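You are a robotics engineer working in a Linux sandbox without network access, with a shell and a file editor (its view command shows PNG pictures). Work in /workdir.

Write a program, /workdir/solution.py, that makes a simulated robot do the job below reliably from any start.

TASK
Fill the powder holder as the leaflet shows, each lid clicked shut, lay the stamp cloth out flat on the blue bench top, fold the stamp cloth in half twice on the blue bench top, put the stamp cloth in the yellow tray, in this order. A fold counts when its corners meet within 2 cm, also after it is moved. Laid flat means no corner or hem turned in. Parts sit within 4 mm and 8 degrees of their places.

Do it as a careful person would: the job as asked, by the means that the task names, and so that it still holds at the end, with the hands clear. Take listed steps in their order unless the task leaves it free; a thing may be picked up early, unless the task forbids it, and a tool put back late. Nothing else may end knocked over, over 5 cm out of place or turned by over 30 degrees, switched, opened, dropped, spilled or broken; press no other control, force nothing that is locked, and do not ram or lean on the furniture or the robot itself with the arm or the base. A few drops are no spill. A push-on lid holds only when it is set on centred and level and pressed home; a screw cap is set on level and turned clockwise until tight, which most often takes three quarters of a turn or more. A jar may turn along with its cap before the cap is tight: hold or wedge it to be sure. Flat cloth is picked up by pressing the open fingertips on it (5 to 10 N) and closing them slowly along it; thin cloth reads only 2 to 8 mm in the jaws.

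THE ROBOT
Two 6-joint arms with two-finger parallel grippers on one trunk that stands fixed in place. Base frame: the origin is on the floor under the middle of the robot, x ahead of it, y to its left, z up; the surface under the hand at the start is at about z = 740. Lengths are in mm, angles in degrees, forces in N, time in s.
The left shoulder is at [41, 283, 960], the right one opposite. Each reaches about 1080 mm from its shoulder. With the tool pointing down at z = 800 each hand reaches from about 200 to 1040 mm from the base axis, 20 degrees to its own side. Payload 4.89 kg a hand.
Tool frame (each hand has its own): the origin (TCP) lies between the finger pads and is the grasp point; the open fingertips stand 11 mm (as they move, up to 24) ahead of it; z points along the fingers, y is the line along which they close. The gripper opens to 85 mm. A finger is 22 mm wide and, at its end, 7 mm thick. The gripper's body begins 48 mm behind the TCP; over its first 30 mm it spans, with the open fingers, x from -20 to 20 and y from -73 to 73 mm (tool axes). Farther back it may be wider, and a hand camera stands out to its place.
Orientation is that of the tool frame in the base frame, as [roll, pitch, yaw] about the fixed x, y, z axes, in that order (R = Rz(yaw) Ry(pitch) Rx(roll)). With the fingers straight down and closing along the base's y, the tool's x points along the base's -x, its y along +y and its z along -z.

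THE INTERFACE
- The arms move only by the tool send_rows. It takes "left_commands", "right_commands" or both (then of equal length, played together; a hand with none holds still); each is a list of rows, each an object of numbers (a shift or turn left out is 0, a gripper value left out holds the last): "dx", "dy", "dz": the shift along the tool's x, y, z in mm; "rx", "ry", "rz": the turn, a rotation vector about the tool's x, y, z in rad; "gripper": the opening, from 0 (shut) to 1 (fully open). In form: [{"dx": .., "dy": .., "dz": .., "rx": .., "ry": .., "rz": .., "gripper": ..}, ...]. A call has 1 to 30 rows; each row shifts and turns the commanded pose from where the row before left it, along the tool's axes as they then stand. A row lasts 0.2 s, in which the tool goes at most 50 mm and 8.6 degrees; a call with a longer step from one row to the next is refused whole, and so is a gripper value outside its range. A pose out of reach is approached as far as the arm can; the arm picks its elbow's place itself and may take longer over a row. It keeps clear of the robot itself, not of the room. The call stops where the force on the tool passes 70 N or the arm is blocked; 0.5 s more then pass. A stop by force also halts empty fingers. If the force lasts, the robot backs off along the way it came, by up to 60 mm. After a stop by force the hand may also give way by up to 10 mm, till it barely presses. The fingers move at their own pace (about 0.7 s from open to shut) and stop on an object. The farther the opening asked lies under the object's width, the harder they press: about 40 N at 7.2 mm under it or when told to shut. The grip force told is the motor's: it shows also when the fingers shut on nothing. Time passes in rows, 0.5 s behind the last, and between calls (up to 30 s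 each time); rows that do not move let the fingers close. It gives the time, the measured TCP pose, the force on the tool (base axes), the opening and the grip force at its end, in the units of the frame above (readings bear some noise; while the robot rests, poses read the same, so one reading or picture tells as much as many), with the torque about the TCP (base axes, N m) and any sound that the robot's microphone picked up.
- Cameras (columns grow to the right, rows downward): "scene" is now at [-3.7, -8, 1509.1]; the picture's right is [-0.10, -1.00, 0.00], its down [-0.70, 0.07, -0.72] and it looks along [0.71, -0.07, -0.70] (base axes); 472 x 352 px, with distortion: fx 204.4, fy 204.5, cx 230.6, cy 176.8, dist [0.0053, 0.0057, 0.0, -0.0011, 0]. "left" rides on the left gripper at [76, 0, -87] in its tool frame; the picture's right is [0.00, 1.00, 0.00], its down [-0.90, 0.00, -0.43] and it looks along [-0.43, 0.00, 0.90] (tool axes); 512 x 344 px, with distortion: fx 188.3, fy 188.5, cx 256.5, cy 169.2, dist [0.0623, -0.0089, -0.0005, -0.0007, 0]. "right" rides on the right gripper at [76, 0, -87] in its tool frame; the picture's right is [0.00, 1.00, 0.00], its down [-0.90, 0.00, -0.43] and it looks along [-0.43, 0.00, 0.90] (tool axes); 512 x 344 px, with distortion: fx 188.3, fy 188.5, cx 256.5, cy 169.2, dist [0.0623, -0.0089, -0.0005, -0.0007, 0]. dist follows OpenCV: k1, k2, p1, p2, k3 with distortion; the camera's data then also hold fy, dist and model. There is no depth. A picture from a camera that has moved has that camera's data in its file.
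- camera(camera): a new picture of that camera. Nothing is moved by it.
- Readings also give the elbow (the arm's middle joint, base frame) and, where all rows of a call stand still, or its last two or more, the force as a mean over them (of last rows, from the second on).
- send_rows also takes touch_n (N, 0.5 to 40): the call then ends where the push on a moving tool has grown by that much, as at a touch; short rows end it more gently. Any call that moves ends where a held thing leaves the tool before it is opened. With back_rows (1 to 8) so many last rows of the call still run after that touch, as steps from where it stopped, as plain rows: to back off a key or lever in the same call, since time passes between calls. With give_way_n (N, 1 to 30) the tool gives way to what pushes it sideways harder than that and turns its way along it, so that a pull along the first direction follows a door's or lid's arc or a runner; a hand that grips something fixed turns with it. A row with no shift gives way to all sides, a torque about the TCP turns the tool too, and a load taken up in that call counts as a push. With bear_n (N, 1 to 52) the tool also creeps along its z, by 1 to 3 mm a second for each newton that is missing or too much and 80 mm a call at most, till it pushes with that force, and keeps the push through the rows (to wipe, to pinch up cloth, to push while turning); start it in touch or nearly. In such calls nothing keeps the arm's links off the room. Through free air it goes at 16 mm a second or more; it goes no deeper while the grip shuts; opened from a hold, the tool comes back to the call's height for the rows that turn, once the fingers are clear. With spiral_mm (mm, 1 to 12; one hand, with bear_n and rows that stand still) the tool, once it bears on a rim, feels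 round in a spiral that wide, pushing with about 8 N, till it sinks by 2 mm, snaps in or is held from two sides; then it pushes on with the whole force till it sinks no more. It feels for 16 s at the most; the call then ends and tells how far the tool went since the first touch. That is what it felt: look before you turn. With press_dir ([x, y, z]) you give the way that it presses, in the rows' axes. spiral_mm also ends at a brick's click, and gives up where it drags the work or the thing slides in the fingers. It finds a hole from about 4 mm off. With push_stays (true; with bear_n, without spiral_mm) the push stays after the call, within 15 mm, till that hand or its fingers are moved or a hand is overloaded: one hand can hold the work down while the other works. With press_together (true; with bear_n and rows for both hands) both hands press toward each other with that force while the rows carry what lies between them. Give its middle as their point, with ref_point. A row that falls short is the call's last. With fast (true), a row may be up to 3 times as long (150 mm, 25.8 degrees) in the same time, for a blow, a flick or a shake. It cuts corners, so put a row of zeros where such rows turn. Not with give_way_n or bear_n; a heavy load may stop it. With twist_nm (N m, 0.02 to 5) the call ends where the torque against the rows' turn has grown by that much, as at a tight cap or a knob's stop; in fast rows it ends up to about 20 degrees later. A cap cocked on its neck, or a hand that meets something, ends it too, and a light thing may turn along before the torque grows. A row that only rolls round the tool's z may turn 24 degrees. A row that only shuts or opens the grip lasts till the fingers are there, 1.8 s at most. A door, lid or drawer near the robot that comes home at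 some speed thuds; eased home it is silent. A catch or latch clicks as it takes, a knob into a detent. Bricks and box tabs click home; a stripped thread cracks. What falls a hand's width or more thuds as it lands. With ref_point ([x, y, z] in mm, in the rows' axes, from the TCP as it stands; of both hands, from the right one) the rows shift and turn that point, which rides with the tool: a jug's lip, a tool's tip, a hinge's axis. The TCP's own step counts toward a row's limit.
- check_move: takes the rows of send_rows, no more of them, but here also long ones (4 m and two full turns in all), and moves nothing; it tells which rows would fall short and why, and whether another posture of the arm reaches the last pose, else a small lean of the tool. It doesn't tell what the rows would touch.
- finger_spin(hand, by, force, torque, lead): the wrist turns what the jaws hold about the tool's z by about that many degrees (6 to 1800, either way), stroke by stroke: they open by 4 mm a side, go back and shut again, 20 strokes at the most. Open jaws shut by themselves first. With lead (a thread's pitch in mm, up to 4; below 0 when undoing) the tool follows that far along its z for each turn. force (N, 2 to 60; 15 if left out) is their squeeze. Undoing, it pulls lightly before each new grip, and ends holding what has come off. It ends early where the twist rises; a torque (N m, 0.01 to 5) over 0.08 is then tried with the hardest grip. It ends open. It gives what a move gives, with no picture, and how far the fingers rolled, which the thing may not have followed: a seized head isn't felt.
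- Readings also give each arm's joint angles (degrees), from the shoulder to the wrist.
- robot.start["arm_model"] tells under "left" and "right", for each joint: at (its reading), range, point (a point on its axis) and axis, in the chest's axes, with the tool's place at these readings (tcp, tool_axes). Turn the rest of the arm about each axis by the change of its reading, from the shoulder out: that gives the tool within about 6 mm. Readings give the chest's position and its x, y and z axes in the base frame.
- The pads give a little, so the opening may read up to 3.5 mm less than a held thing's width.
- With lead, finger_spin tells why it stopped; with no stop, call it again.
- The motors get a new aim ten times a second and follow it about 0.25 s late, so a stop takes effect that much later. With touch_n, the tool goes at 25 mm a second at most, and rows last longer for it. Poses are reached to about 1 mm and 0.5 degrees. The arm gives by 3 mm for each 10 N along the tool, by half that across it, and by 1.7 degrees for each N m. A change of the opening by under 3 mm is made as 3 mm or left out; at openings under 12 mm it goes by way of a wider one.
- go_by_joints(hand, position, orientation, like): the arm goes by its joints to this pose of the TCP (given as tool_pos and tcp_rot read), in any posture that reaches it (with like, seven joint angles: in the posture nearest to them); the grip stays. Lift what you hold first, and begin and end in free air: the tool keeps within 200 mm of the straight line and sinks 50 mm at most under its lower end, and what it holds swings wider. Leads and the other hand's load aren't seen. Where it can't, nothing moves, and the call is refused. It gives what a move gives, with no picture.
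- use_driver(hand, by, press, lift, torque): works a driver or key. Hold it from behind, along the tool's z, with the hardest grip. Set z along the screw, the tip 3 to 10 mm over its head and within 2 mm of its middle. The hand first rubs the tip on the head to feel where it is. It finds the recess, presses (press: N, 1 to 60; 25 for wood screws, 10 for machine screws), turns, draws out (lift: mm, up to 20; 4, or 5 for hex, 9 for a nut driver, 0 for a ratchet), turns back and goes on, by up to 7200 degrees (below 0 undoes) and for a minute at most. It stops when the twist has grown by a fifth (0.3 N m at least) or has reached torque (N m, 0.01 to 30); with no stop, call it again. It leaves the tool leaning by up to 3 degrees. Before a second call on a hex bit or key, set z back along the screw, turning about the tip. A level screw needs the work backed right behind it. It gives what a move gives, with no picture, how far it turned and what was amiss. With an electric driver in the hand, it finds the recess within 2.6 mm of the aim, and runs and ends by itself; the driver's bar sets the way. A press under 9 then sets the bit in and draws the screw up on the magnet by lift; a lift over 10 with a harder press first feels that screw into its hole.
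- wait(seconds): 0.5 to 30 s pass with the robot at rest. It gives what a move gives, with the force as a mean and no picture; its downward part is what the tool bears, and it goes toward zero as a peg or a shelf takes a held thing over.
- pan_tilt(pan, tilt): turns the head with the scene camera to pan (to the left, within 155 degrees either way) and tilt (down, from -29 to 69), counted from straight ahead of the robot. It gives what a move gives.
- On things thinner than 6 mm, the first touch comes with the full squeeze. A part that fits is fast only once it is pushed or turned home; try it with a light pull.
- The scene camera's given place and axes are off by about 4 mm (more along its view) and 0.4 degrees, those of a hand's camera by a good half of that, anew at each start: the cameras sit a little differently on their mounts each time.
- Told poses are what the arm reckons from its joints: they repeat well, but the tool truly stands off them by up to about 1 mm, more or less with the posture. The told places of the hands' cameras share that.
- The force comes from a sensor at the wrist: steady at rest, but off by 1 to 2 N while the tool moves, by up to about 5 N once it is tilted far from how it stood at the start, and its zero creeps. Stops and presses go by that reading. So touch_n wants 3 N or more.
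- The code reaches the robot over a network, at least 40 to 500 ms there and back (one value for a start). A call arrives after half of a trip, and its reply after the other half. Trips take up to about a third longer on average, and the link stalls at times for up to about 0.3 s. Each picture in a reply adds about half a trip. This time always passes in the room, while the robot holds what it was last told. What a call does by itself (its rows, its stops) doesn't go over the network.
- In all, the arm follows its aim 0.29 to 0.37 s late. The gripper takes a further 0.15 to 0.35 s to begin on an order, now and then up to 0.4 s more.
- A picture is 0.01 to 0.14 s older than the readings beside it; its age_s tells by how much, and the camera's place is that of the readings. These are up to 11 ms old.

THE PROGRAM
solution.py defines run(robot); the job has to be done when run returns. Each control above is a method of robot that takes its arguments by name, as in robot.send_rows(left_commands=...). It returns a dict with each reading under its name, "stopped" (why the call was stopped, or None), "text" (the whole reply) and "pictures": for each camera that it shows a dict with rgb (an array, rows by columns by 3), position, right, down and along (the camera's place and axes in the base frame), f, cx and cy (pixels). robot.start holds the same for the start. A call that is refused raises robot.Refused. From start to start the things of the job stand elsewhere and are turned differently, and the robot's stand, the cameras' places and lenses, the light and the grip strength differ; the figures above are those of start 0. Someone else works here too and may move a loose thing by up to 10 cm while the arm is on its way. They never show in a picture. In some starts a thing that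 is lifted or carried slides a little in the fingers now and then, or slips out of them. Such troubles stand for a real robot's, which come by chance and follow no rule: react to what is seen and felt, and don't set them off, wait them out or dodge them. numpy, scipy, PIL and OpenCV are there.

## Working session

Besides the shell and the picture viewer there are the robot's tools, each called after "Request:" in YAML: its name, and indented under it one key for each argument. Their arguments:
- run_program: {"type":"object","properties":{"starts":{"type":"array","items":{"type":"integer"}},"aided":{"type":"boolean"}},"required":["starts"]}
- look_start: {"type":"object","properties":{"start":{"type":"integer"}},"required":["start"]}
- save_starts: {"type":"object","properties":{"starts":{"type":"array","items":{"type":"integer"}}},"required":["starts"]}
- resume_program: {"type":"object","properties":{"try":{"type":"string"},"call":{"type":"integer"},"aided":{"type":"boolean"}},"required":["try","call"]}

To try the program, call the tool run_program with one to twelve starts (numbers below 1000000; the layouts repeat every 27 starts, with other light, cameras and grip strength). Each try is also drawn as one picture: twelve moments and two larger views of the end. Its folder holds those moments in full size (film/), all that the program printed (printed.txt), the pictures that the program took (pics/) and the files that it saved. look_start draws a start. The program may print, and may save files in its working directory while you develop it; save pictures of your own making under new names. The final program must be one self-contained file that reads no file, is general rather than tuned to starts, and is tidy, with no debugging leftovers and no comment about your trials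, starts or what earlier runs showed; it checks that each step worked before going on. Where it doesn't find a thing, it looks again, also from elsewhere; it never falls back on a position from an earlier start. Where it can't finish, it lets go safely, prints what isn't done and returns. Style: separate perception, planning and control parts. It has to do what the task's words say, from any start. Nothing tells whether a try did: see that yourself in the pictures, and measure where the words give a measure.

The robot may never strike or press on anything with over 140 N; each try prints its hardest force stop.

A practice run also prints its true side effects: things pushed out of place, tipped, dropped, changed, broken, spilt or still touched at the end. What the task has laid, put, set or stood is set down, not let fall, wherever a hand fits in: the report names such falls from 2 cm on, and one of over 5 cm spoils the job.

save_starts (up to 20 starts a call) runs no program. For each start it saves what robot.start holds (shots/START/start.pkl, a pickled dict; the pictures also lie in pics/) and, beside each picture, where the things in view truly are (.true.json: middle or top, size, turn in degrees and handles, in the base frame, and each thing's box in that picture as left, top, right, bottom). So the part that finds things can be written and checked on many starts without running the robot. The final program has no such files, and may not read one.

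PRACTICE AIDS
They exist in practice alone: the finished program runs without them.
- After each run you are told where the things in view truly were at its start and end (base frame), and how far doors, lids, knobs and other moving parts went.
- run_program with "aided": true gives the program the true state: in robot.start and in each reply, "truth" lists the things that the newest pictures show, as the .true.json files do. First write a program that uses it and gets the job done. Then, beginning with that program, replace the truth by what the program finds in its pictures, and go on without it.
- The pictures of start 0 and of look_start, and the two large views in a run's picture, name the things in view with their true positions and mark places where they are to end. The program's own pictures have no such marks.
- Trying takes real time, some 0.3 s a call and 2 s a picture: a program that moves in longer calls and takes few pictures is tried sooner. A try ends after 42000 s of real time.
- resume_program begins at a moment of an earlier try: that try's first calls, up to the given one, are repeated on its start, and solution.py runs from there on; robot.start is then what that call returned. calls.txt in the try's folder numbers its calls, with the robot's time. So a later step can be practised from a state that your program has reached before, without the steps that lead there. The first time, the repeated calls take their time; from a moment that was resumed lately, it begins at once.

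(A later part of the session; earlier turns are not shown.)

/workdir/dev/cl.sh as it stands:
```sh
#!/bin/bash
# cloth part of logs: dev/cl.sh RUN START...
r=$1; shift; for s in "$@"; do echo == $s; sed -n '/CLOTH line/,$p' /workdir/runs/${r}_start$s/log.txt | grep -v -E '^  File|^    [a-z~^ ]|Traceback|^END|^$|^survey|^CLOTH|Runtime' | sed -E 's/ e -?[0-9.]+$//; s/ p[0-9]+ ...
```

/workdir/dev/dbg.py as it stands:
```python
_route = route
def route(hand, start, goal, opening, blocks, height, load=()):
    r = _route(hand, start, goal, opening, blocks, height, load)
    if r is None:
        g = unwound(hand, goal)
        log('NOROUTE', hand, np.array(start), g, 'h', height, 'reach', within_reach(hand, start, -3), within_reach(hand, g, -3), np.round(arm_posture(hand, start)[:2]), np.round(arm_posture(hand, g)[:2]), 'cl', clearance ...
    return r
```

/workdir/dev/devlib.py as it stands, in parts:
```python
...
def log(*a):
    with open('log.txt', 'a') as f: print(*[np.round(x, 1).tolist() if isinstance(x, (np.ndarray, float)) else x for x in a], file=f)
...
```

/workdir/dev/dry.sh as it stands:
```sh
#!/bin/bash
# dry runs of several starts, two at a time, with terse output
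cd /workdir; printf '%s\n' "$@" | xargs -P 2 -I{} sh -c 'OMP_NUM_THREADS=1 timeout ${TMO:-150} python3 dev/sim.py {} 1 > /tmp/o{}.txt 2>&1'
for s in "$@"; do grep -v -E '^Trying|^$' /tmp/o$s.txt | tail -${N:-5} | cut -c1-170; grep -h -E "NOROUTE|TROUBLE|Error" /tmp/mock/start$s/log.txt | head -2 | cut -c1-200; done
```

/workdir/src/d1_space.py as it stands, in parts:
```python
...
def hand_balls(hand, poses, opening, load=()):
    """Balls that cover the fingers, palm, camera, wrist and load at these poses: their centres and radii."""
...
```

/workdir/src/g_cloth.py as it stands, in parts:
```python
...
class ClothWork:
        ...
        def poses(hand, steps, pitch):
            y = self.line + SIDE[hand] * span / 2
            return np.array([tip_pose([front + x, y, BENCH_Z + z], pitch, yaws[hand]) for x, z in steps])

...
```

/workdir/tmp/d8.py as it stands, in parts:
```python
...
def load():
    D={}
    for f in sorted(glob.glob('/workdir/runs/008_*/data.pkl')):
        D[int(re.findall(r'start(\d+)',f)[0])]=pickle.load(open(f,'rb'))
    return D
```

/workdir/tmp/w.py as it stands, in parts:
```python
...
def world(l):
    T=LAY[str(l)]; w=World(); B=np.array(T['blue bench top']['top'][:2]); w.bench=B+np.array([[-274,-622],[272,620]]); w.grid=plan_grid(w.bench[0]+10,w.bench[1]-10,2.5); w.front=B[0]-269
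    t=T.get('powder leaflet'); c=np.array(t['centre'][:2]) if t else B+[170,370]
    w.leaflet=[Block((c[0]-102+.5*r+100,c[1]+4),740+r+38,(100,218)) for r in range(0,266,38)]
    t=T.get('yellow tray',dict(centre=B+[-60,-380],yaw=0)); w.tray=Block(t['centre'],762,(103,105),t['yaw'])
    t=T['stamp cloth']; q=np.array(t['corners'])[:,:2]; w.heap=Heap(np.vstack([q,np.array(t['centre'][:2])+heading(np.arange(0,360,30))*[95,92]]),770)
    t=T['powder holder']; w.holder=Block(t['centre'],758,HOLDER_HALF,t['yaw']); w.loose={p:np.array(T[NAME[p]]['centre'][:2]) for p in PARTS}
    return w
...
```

```bash
cd /workdir; cat > tmp/sm.py <<'E'
import re, sys, glob, json, numpy as np
pat=re.compile(r'L(\d+) p\d+ t\d+ ([\d.]+) (\[.*?\]) g(\d+) \| (\[\[.*?\]\])')
out={0:[],1:[],2:[]}
for p in sorted(glob.glob(f'runs/{sys.argv[1]}_start*/log.txt')):
    L=open(p).read().split('\n')
    for i,l in enumerate(L):
        if l.startswith('SMOOTH'):
            h=float(l.split()[1]); b=next(pat.match(x) for x in L[i::-1] if pat.match(x)); a=next((pat.match(x) for x in L[i:i+3] if pat.match(x)),None)
            if not a: continue
            q0,q1=np.array(json.loads(b[5])),np.array(json.loads(a[5])); k=0 if h<3.2 else 1 if h<5 else 2
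            if k==0:
                g=L[i-1].split('gaps')[-1]
                out[0].append(f"{p[14:17]} L{b[1]} h{h} gaps{g} z {q0[:,2].tolist()}->{q1[:,2].tolist()} mv {np.linalg.norm((q1-q0)[:,:2],axis=1).round().astype(int).tolist()} sp {b[2]}->{a[2]} g{a[4]}")
            else:
                D=lambda q:np.sort([np.linalg.norm(q[i]-q[j]) for i in range(4) for j in range(i)])
                f=(lambda q:D(q)[:2].round().astype(int).tolist()) if k==1 else (lambda q:int(D(q)[-1].round()))
                out[k].append(f"{p[14:17]} L{b[1]} h{h} {f(q0)}->{f(q1)} z {q0[:,2].tolist()}->{q1[:,2].tolist()} mv {np.linalg.norm((q1-q0)[:,:2],axis=1).round().astype(int).tolist()} {a[3]} g{a[4]}")
for k in out: print('stage',k); print('\n'.join(out[k]).replace(', ',','))
E
python3 tmp/sm.py 020; for s in 63{0..9} 640 641; do W=150 dev/cl.sh 020 $s | awk '/^==/{h=$0} /^STOW/{n=8; print h} n>0{print; n--}' | grep -v -E "^STOW|  take|  pinch|  trail|  end"; done
```

```text
stage 0
631 L03 h2.2 gaps [0.8,7.3,2.8,3.1] z [7,1,3,2]->[7,1,3,2] mv [0,1,0,0] sp 0.988->0.988 g7
632 L08 h3.0 gaps [4.7,22.6,4.1,7.3] z [21,20,1,1]->[30,1,1,14] mv [38,42,53,48] sp 0.982->0.907 g28
632 L11 h3.0 gaps [7.7,5.2,5.1,4.3] z [2,2,21,20]->[11,2,11,30] mv [24,29,28,23] sp 1.007->0.956 g18
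632 L21 h3.0 gaps [4.3,4.6,11.5,2.4] z [21,1,22,15]->[22,1,13,15] mv [0,0,6,0] sp 0.991->0.990 g13
632 L24 h3.0 gaps [2.7,0.7,4.8,5.2] z [5,15,2,1]->[5,15,2,3] mv [0,0,0,1] sp 1.010->1.012 g4
633 L17 h2.2 gaps [5.8,6.1,3.5,4.7] z [3,1,10,8]->[3,1,9,8] mv [34,20,20,29] sp 0.991->0.988 g7
635 L09 h2.2 gaps [3.5,18.1,5.1,3.3] z [22,27,1,5]->[14,11,1,5] mv [39,49,49,48] sp 0.948->0.960 g7
635 L17 h2.2 gaps [1.8,11.6,7.2,5.8] z [13,1,5,12]->[9,1,5,10] mv [36,44,49,34] sp 0.973->0.977 g10
635 L24 h2.2 gaps [6.6,6.9,5.1,9.4] z [3,1,6,3]->[2,1,6,15] mv [28,28,43,28] sp 0.955->0.965 g16
636 L03 h3.0 gaps [5.1,7.6,6.2,17.6] z [4,12,5,2]->[5,11,4,3] mv [17,15,13,22] sp 0.962->0.941 g12
636 L07 h3.0 gaps [5.1,8.0,6.6,5.2] z [1,14,1,9]->[31,1,1,9] mv [64,52,76,65] sp 0.991->0.928 g41
637 L02 h2.2 gaps [4.1,7.8,10.7,7.5] z [1,1,3,1]->[1,1,5,1] mv [4,5,9,10] sp 0.951->0.982 g6
637 L18 h2.2 gaps [4.1,21.3,4.6,2.2] z [1,1,14,9]->[1,1,1,9] mv [18,22,10,15] sp 0.945->0.957 g24
638 L05 h3.0 gaps [0.8,6.2,5.7,2.4] z [1,1,2,1]->[1,1,2,1] mv [0,3,0,0] sp 0.996->0.998 g6
639 L09 h2.2 gaps [4.3,3.4,5.7,3.9] z [1,1,3,3]->[1,1,3,3] mv [1,0,15,0] sp 0.954->0.969 g6
639 L19 h2.2 gaps [5.0,5.1,2.3,6.4] z [1,1,3,13]->[1,1,3,12] mv [4,8,7,3] sp 0.990->0.992 g6
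640 L09 h3.0 gaps [8.0,6.9,3.1,12.5] z [8,7,1,11]->[1,7,1,1] mv [19,27,36,25] sp 0.970->0.996 g6
640 L18 h3.0 gaps [1.8,2.3,6.0,2.7] z [2,4,1,1]->[2,4,1,1] mv [0,0,0,0] sp 0.996->0.994 g6
641 L04 h2.2 gaps [3.8,20.9,10.7,2.7] z [14,22,1,1]->[6,3,1,1] mv [9,14,10,6] sp 0.994->0.980 g4
641 L22 h2.2 gaps [2.4,7.0,8.1,4.2] z [2,21,1,1]->[2,6,-13,1] mv [32,57,51,52] sp 0.984->0.968 g40
stage 1
631 L07 h3.4 [2,8]->[3,8] z [4,11,2,1]->[4,11,2,1] mv [27,28,31,30] [294,123,303,123] g7
633 L20 h3.4 [3,8]->[4,8] z [3,1,7,7]->[4,1,5,5] mv [38,38,26,24] [297,110,301,128] g9
637 L05 h3.4 [9,11]->[9,10] z [3,13,5,1]->[4,13,6,1] mv [25,29,27,26] [251,148,246,146] g4
638 L08 h4.5 [7,10]->[7,9] z [1,1,9,5]->[1,1,9,5] mv [0,1,0,0] [249,144,249,152] g4
638 L22 h4.5 [3,7]->[4,7] z [7,5,1,7]->[7,5,1,7] mv [2,1,1,1] [301,122,302,124] g5
639 L22 h3.4 [1,9]->[2,6] z [1,1,8,2]->[1,1,5,2] mv [6,9,9,6] [249,150,250,147] g3
640 L21 h4.5 [3,9]->[3,9] z [2,3,3,1]->[2,3,3,1] mv [0,0,0,0] [296,123,300,122] g6
stage 2
637 L09 h6.0 14->14 z [3,4,11,1]->[3,4,9,1] mv [53,52,52,54] [145,121,151,118] g5
638 L11 h8.0 13->12 z [13,1,8,9]->[12,1,7,8] mv [1,0,0,1] [152,124,151,123] g4
638 L25 h8.0 15->16 z [5,5,9,3]->[5,4,8,3] mv [0,1,0,1] [147,123,151,129] g7
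640 L26 h8.0 20->21 z [2,3,8,11]->[1,3,7,11] mv [0,0,0,1] [148,128,151,125] g6
== 637
  shove [-228,-117] 93
L11 t364 0.250 [149,120,144,127] g6 | [[-20,62,1],[-13,59,4],[-20,52,8],[-26,55,-1]] o0.27 h24 d [8,10,11,9,12,14]
   hang [[2,58],[5,54],[10,48],[-10,51]] [16,8,15,21]
   laid [[-13,57],[-7,56],[-8,49],[-24,48]] [13,9,15,14]
L12 t397 0.247 [154,122,150,117] g8 | [[104,-307,7],[114,-308,8],[111,-315,13],[92,-314,5]] o0.26 h35 d [10,9,20,14,12,23]
== 638
  shove [-195,-72] 91
L13 t420 0.254 [150,122,151,123] g5 | [[-26,-3,4],[-17,-3,-11],[-19,1,2],[-19,1,3]] o0.26 h19 d [17,13,1,8,8,14]
   hang [[13,52],[-21,51],[-13,57],[2,58]] [23,18,15,14]
   laid [[-11,55],[-31,45],[-21,56],[-17,56]] [23,0,10,8]
L14 t453 0.244 [159,119,144,118] g8 | [[159,-290,14],[149,-289,5],[161,-286,10],[165,-288,10]] o0.27 h32 d [13,13,4,7,6,16]
== 638
  shove [-307,18] -173
L27 t776 0.263 [151,124,151,129] g7 | [[-10,-127,5],[-7,-129,5],[-19,-123,9],[-20,-121,3]] o0.27 h19 d [3,14,6,11,10,15]
  shove [-6,6] -2
L28 t792 0.262 [151,124,151,128] g7 | [[-16,-122,4],[-14,-124,3],[-26,-118,6],[-26,-116,0]] o0.27 h19 d [3,13,6,12,10,14]
   hang [[-6,-55],[-7,-55],[8,-50],[-2,-48]] [10,10,22,23]
   laid [[-10,-55],[-15,-53],[-1,-50],[-11,-48]] [7,9,24,20]
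== 640
  shove [-302,10] -176
L28 t636 0.260 [151,123,150,128] g5 | [[-25,-51,-5],[-26,-49,-1],[-12,-44,6],[-9,-52,11]] o0.27 h22 d [4,16,9,22,18,21]
   hang [[-9,-52],[-7,-51],[2,-46],[6,-53]] [20,21,8,10]
   laid [[-24,-48],[-15,-50],[0,-47],[1,-53]] [12,16,7,11]
L29 t666 0.252 [144,126,154,120] g11 | [[246,-526,9],[256,-527,13],[270,-518,15],[274,-523,17]] o0.27 h25 d [10,16,6,29,26,18]
```

```bash
cd /workdir; for s in 633 634 636; do sed -n '1,/CLOTH line/p' runs/020_start$s/log.txt | cut -c1-200; done; sed -n '/^def parking_cost/,/^def [a-z_]*(/p;/^def plan_slide/,/^def [a-z_]*(/p' src/d2_parts_plan.py; grep -n -E "^ *(4[0-9]|5[0-9])\b" runs/020_start633/calls.txt | cut -c1-200 | head -20
```

```text
survey [] pic 6 front 600.5 worst 5
mount right [0.74, 0.41, 2.48, 0.43, -0.03, 0.09]
holder [924.0, -113.0] 59 [1.1, 0.5] cost 2.5 t 60
holder [924.0, -113.0] 59 [1.1, 0.5] cost 2.5 t 60
mount left [1.22, -3.68, -4.38, 0.24, 0.08, -0.09]
   ! 99.1 stopped in row 15 (right hand): the force on the tool passed its limit at 70 N (the readings are from after th []
   TROUBLE ('the holder does not slide',)  pic 17
survey [] pic 23 front 600.5 worst 4
holder [1009.0, -113.0] 74 [-2.0, -1.0] cost 0.2 t 113
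CLOTH line 0.0 mounts ['right', 'left']
survey [] pic 6 front 600.5 worst 7
mount right [1.57, 1.18, -1.17, -0.15, 0.03, 0.13]
holder [873.0, -70.0] 81 [-1.6, 0.2] cost 0.7 t 55
holder [873.0, -70.0] 81 [-1.6, 0.2] cost 0.7 t 55
mount left [0.15, 2.82, -4.42, -0.27, 0.04, 0.09]
   ! 94.5 stopped in row 14 (right hand): the force on the tool passed its limit at 70 N (the readings are from after th []
   TROUBLE ('the holder does not slide',)  pic 17
survey [] pic 23 front 600.5 worst 6
holder [1004.0, -93.0] 82 [-2.3, -0.4] cost 0.0 t 142
holder [1004.0, -93.0] 82 [-2.3, -0.4] cost 0.0 t 142
CLOTH line 10.0 mounts ['right', 'left']
survey [] pic 6 front 600.5 worst 7
mount right [-0.64, 0.09, -0.81, 0.0, -0.12, 0.39]
holder [947.0, -131.0] 126 [-1.8, 1.6] cost 3.0 t 66
holder [947.0, -131.0] 126 [-1.8, 1.6] cost 3.0 t 66
mount left [-1.33, 1.37, -1.23, -0.1, -0.32, 0.03]
   ! 108.1 stopped in row 15 (right hand): the force on the tool passed its limit at 70 N (the readings are from after th []
   TROUBLE ('the holder does not slide',)  pic 17
survey [] pic 23 front 600.5 worst 7
holder [1019.0, -202.0] 98 [-1.8, 2.9] cost 0.0 t 159
holder [1019.0, -202.0] 98 [-1.8, 2.9] cost 0.0 t 159
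CLOTH line 20.0 mounts ['right', 'left']
def parking_cost(world):
    """A function that tells, for places of the holder, how much it is in the way of the cloth."""
    def cost(centres, turns):
        rim = centres[:, None] + turned(HOLDER_RIM[::4], turns[:, None])
        inside = np.minimum(world.front + CLOTH_ROOM[0] - rim[..., 0], CLOTH_ROOM[1] - np.abs(rim[..., 1] - CLOTH_LINE))
        return 0.02 * inside.max(1).clip(0)

    return cost


def holder_grips(world):
def plan_slide(world, cost_of, least_gain):
    """The slide of the holder that lowers a cost most; None if none lowers it by the least gain."""
    holder, others = world.holder, world.surroundings()
    room = world.room(others)
    now = np.append(holder.centre, holder.turn)
    spots = plan_grid(world.bench[0] + 50, world.bench[1] - 50, 12.0).reshape(-1, 2)
    goals = np.array([[*spot, holder.turn + turn] for spot in spots for turn in range(-104, 105, 8)])
    costs = cost_of(goals[:, :2], goals[:, 2]) + np.abs(goals - now) @ [0.0005, 0.0005, 0.002]
    order = np.argsort(costs)
    goals = goals[order[costs[order] < cost_of(now[None, :2], now[None, 2])[0] - least_gain]]

    def gap(places):
        return room(places[:, None, :2] + turned(HOLDER_RIM, places[:, None, 2])).min(1)

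    def on_way(moves, shares):
        """Where the holder is after these shares of moves, each given as a goal and how the way there is bent."""
        return now + (moves[..., :3] - now) * np.asarray(shares)[..., None] ** moves[..., 3:] ** [1, -1, 0]

    def along(pose, moves, shares):
        places = on_way(moves, shares)
        turns = places[..., 2] - now[2]
        return np.concatenate([at_height(places[..., :2] + turned(pose[:2] - now[:2], turns), pose[2]),
                               pose[3:] + turns[..., None] * [1, 0, 0]], -1)

    least = np.minimum(7, gap(now[None])[0] - 3)
    moves = np.array([[*goal, bend] for goal in goals[(gap(goals) > 10).all(1)] for bend in (1, 2.2, 0.45)]).reshape(-1, 4)
    shares = np.linspace(0, 1, 30) ** 1.5
    for share in shares[1:-1]:
        moves = moves[(gap(on_way(moves, share)) > least).all(1)]
    grips = holder_grips(world)
    for chunk in np.array_split(moves, len(moves) // 100 + 1) if grips else ():
        reach = np.array([within_reach(hand, along(pose, chunk[:, None], shares[5::4]), 3).all(1)
                          for _, hand, _, _, pose in grips])
        for k, g in np.argwhere(reach.T):
            _, hand, opening, width, pose = grips[g]
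            poses = along(pose, chunk[k], shares[np.r_[0, 1:30:2]])
            if (np.ptp(arm_posture(hand, poses)[1]) < 180 and within_reach(hand, shifted(poses[-1], dz=60))
                    and clearance(hand, poses, opening, others).min() > 3):
                return Slide(hand, opening, width, poses, Block(chunk[k], HOLDER_Z, HOLDER_HALF, chunk[k, 2]))
    return None


def look_poses(hand, target, z, blocks):
40:40 91.8 s send_rows
41:41 93.4 s send_rows
42:42 95.2 s send_rows
43:43 99.1 s send_rows
44:44 100.9 s send_rows
45:45 102.3 s send_rows
46:46 103.5 s send_rows
47:47 107.8 s send_rows
48:48 108.0 s camera
49:49 108.3 s camera
50:50 110.8 s send_rows
51:51 111.0 s camera
52:52 111.3 s camera
53:53 113.3 s send_rows
54:54 113.6 s camera
55:55 113.9 s camera
56:56 125.7 s send_rows
57:57 125.9 s camera
58:58 131.5 s send_rows
59:59 133.2 s send_rows
```

```bash
cd /workdir; sed -n '/^def slide_grips/,/^def [a-z_]*(/p' src/d2_parts_plan.py | head -5; grep -n "^def \|^class " src/d2_parts_plan.py; grep -h "^holder" runs/01[789]*/log.txt | awk '$NF>250' | cut -d' ' -f2-4 | tr '\n' ';'; sed -n 272,284p <(awk '{print}' runs/020_start641/calls.txt) | cut -c1-160 | head -3; grep -n " 27[0-9]\.[0-9]" runs/020_start641/calls.txt | cut -c1-220
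```

```text
21:def grip_pose(point, width, yaw, lean):
30:def seated_pose(world, part, carry):
34:def sight_pose(pose, target, z, widest=35.0):
43:def hole_sight(world, part, carry, rise):
56:def lean_needed(hand, points):
64:def grip_options(hand, part, foot, lean, gape, blocks):
77:def plan_carry(part, start, end, blocks, hands=HANDS):
91:def plan_relay(world, part, limit):
109:def load_balls(part, pose):
116:def filling_cost(world):
135:def parking_cost(world):
145:def holder_grips(world):
162:def plan_slide(world, cost_of, least_gain):
204:def look_poses(hand, target, z, blocks):
[1012.0, -93.0] -102;[1012.0, -93.0] -102;[993.0, -135.0] -94;[993.0, -135.0] -94;[983.0, -284.0] -95;[983.0, -284.0] -95;[1041.0, -393.0] -53;[1041.0, -393.0] -53;[1021.0, -153.0] 70;[1021.0, -153.0] 70;[1032.0, -263.0] -51;[1043.0, -396.0] -59;[1043.0, -396.0] -59;[1028.0, -113.0] 70;[1028.0, -113.0] 70;[1006.0, -142.0] -114;[1006.0, -142.0] -114;[1016.0, -159.0] -67;[1016.0, -159.0] -67;[1017.0, -74.0] -99;[1017.0, -74.0] -99;[1035.0, -162.0] 116;[1035.0, -162.0] 116;[1016.0, -104.0] 75;[1016.0, -104.0] 75;[993.0, -145.0] 74;[1005.0, -147.0] 75;[1005.0, -147.0] 75;[1003.0, -140.0] 75;[1003.0, -140.0] 75;[978.0, -406.0] 126;[978.0, -406.0] 126;[783.0, 418.0] -54;[783.0, 418.0] -54;[994.0, -193.0] 61;[994.0, -193.0] 61;[970.0, -156.0] -92;[1005.0, -157.0] -99;[1005.0, -157.0] -99;[1028.0, -75.0] -105;[1028.0, -75.0] -105;[984.0, -253.0] 74;[984.0, -253.0] 74;[1022.0, -155.0] 113;[1022.0, -155.0] 113;[993.0, -193.0] -105;[993.0, -193.0] -105;[1020.0, -97.0] 77;[1020.0, -97.0] 77;[994.0, -140.0] -120;[1007.0, -140.0] -104;[1007.0, -140.0] -104;[998.0, -73.0] 64;[1021.0, -75.0] 81;[1021.0, -75.0] 81;[784.0, 421.0] -57;[784.0, 421.0] -57;[1016.0, -59.0] 80;[1016.0, -59.0] 80;[1010.0, -109.0] -96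;[1010.0, -109.0] -96;[992.0, -136.0] -94;[992.0, -136.0] -94;[1023.0, -116.0] -102;[1023.0, -116.0] -102;[822.0, 294.0] -34;[822.0, 294.0] -34;[1029.0, -110.0] 70;[1029.0, -110.0] 70;[990.0, -210.0] -98;[1037.0, -213.0] -106;[1037.0, -213.0] -106;[1032.0, -108.0] 70;[1032.0, -108.0] 70;[1016.0, -68.0] -100;[1016.0, -68.0] -100;272 634.8 s send_rows
273 637.8 s send_rows
274 638.0 s camera
114:114 271.8 s send_rows
115:115 271.9 s camera
116:116 276.1 s send_rows
117:117 277.7 s send_rows
118:118 279.3 s send_rows
```

```bash
cd /workdir; sed -n '/^def holder_grips/,/^def plan_slide/p' src/d2_parts_plan.py; cat src/d1_space.py; ls runs/020_start633/film; cat > /tmp/t.py <<'E'
import pickle,sys,numpy as np
for s,k in ((633,17),(633,18),(634,17),(636,17)):
    p=pickle.load(open(f'/workdir/runs/020_start{s}/pic_{k:03d}.pkl','rb')); print(s,k,p['hand'],p['clock'],np.round(p['pic']['position']),np.round(p['pic']['right'],2),np.round(p['pic']['along'],2), [t for n,t in p['truth'].items() if 'holder' in n][0]['centre'] if any('holder' in n for n in p['truth']) else '')
E
python3 /tmp/t.py
```

```text
def holder_grips(world):
    """Ways to hold the holder where it stands: by a wall between two empty holes, or across."""
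    holder, used = world.holder, {part.hole for part in world.placed}
    walls = [((HOLES[k] + HOLES[k + 1]) / 2, 749, 90, 44, 14) for k in range(3) if not used & {k, k + 1}]
    across = [((u, 0), 744, 0, OPEN, 74) for u in range(-140, 141, 20)]
    grips = []
    for hand, (local, z, turn, opening, width) in itertools.product(HANDS, walls + across):
        point = at_height(holder.at(local), z)
        flips, leans = (a.ravel() for a in np.meshgrid((0, 180), np.append(LEANS, -LEANS[1:5])))
        poses = unwound(hand, grip_pose(point, width, holder.turn + turn + flips, leans))
        good = within_reach(hand, poses, 3) & within_reach(hand, shifted(poses, dz=75))
        good &= clearance(hand, poses, opening, world.surroundings() + world.contents()) > 3
        grips += [(0.0001 * lean ** 2 + 0.001 * abs(local[0]) + 0.1 * (turn == 0), hand, opening, width, pose)
                  for pose, lean in zip(poses[good], leans[good])]
    return sorted(grips, key=lambda grip: grip[0])


def plan_slide(world, cost_of, least_gain):


# ======================================================================================
# Planning: free space and routes.
# ======================================================================================

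PARKED = {hand: np.array([570.0, 490.0 * SIDE[hand], 930.0]) for hand in HANDS}
TRAVEL_Z = 860.0


def hand_balls(hand, poses, opening, load=()):
    """Balls that cover the fingers, palm, camera, wrist and load at these poses: their centres and radii."""
    tip, half = tip_ahead(opening), opening / 2
    right_half = [(x, half + 3.5, tip - 4, 4.5) for x in (-7, 0, 7)] + [(x, half + 5, tip - 16, 6) for x in (-6, 6)]
    right_half += [(0, half + 9, tip - 32, 12), (0, half + 14, tip - 50, 16), (0, 40 + half / 3, -60, 21),
                   (0, 22, -68, 22), (76, 32, -94, 21)]
    balls = np.array(right_half + [(x, -y, z, r) for x, y, z, r in right_half] + [
        (76, 0, -94, 21), (46, 0, -112, 22), (0, 0, -112, 42), (0, 0, -158, 43), (0, 0, -200, 50), (0, 0, -242, 58),
        *load])
    poses = np.asarray(poses, float)
    centres = poses[..., None, :3] + balls[:, :3] @ np.swapaxes(axes_of(poses), -1, -2)
    return np.concatenate([centres, arm_posture(hand, poses)[3][..., None, :]], -2), np.append(balls[:, 3], 60)


def clearance(hand, poses, opening, blocks, load=()):
    """How near the hand comes to the blocks, or its body to the bench, at each pose."""
    centres, radii = hand_balls(hand, poses, opening, load)
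    distance = np.where(radii > 10, centres[..., 2] - BENCH_Z, np.inf)
    for block in blocks:
        distance = np.minimum(distance, block.distance(centres))
    return (distance - radii).min(-1)


def hands_apart(left, right, opening=OPEN):
    """How near the two hands come to each other at each pair of poses."""
    (a, a_radii), (b, b_radii) = hand_balls('left', left, opening), hand_balls('right', right, opening)
    distance = np.linalg.norm(a[..., :, None, :] - b[..., None, :, :], axis=-1)
    return (distance - a_radii[:, None] - b_radii).min((-1, -2))


def traced(poses, count=10):
    """Evenly spaced poses along each leg of a path."""
    return np.concatenate([np.linspace(a, b, count) for a, b in zip(poses, poses[1:])])


def drawn_in(hand, pose):
    """The pose, moved toward the shoulder as far as it takes for the arm to stretch there."""
    poses = pose + np.append(unit([60.0, 420.0 * SIDE[hand]] - pose[:2]), np.zeros(4)) * np.arange(0, 90, 3)[:, None]
    return poses[(arm_posture(hand, poses)[0] < 809).argmax()]


def route(hand, start, goal, opening, blocks, height, load=()):
    """Six poses that lead from start to goal, as low as the height and the blocks allow; None if none are found."""
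    goal = unwound(hand, goal)
    wanted = min(8.0, clearance(hand, goal, opening, blocks, load) - 1)
    for z in height + np.arange(0, 130, 14):
        up, over = (drawn_in(hand, shifted(pose, dz=max(z - pose[2], 0))) for pose in (start, goal))
        inward = np.append(unit(PARKED[hand][:2] * [0.1, 0.9] - (up + over)[:2] / 2), np.zeros(4))
        for pull, shares in itertools.product((0, 60, 130, 220, 330), ((0.33, 0.67), (0, 1), (0, 0), (1, 1))):
            vias = up + (over - up) * np.array([[0.33] * 3 + [shares[0]] * 3, [0.67] * 3 + [shares[1]] * 3]) + inward * pull
            poses = traced([up, *vias, over], 18)
            if within_reach(hand, poses, -3).all() and clearance(hand, poses, opening, blocks, load).min() > wanted:
                return np.array([start, up, *vias, over, goal])
    return None
00_0s.png
01_41s.png
02_77s.png
03_108s.png
04_144s.png
05_185s.png
06_243s.png
07_310s.png
08_387s.png
09_488s.png
10_644s.png
11_787s.png
633 17 right 87.8 [ 951. -148.  957.] [-0.5  -0.87 -0.  ] [-0.37  0.21 -0.91] [923.0, -114.0, 749.0]
633 18 left 107.8 [ 624.  398. 1116.] [0. 1. 0.] [ 0.43  0.   -0.9 ] [1011.0, -112.0, 749.0]
634 17 right 83.1 [ 900. -145.  958.] [-0.12 -0.99  0.  ] [-0.43  0.05 -0.9 ] [875.0, -70.0, 749.0]
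636 17 right 94.3 [ 976. -125.  982.] [-0.71 -0.71  0.01] [ 0.11 -0.12 -0.99] [949.0, -133.0, 749.0]
```

```bash
cd /workdir; grep -n "def find_leaflet" -A16 src/c1_parts_sight.py; cat > dev/x21.py <<'E'
_ps = plan_slide
def plan_slide(world, c, g):
    r = _ps(world, c, g)
    if r: log('SLIDE', r.hand, r.opening, r.poses[0].round(), r.poses[-1].round(), np.round(r.goal.centre), r.goal.turn, 'cam', hand_balls(r.hand, r.poses[-1], r.opening)[0][:, 0].max().round(), 'leaf', [(np.round(b.centre).tolist(), b.top) for b in world.leaflet])
    return r
LIMIT = 1
E
bash dev/build.sh dev/trace.py dev/trace2.py dev/dbg.py dev/x20.py dev/x21.py; TMO=100 N=1 timeout 220 dev/dry.sh 12 13 >/dev/null; grep -h SLIDE /tmp/mock/start1[23]/log.txt; python3 tmp/mont.py tmp/a.png 2 1.0 runs/020_start633/film/03_108s.png runs/020_start636/film/03_*.png
```

```text
101:def find_leaflet(views, grid):
102-    """Blocks that step up along the leaflet's sloping face."""
103-    points = largest_patch(blend(views, 'paper', grid, BENCH_Z + 5) > 0.5, grid, 12000)
104-    if points is None:
105-        return []
106-    foot = np.percentile(points[:, 0], 2) - 2
107-    right, left = np.percentile(points[points[:, 0] < foot + 30, 1], [0, 100])
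108-    return [Block((foot + 0.5 * rise + 100, (left + right) / 2), BENCH_Z + rise + 38, (100, (left - right) / 2))
109-            for rise in range(0, 266, 38)]
110-
111-
112-def find_tray(views, grid):
113-    points = largest_patch(blend(views, 'yellow', grid, BENCH_Z + 20) > 0.5, grid, 20000)
114-    return None if points is None else box_round(points, BENCH_Z + 22)
115-
116-
117-def find_heap(views, grid):
SLIDE right 44 [1032.0, -140.0, 775.0, -1.0, 28.0, 0.0] [932.0, -70.0, 775.0, -33.0, 28.0, 0.0] [933.0, -88.0] 57.0 cam 958.0 leaf [([1038.0, 320.0], 778.0), ([1057.0, 320.0], 816.0), ([1076.0, 320.0], 854.0), ([1095.0, 320.0], 892.0), ([1114.0, 320.0], 930.0), ([1133.0, 320.0], 968.0), ([1152.0, 320.0], 1006.0)]
SLIDE right 44 [902.0, -119.0, 775.0, 147.0, -20.0, 0.0] [989.0, -129.0, 775.0, 171.0, -20.0, 0.0] [1005.0, -88.0] 81.0 cam 1033.0 leaf [([1038.0, 320.0], 778.0), ([1057.0, 320.0], 816.0), ([1076.0, 320.0], 854.0), ([1095.0, 320.0], 892.0), ([1114.0, 320.0], 930.0), ([1133.0, 320.0], 968.0), ([1152.0, 320.0], 1006.0)]
SLIDE right 44 [935.0, -156.0, 775.0, 163.0, -10.0, 0.0] [852.0, -110.0, 775.0, 171.0, -10.0, 0.0] [866.0, -69.0] 81.0 cam 915.0 leaf [([1046.0, 292.0], 778.0), ([1064.0, 292.0], 816.0), ([1084.0, 292.0], 854.0), ([1102.0, 292.0], 892.0), ([1122.0, 292.0], 930.0), ([1140.0, 292.0], 968.0), ([1160.0, 292.0], 1006.0)]
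SLIDE right 44 [850.0, -110.0, 775.0, 171.0, -20.0, 0.0] [994.0, -146.0, 775.0, 171.0, -20.0, 0.0] [1010.0, -105.0] 81.0 cam 1038.0 leaf [([1046.0, 292.0], 778.0), ([1064.0, 292.0], 816.0), ([1084.0, 292.0], 854.0), ([1102.0, 292.0], 892.0), ([1122.0, 292.0], 930.0), ([1140.0, 292.0], 968.0), ([1160.0, 292.0], 1006.0)]
```

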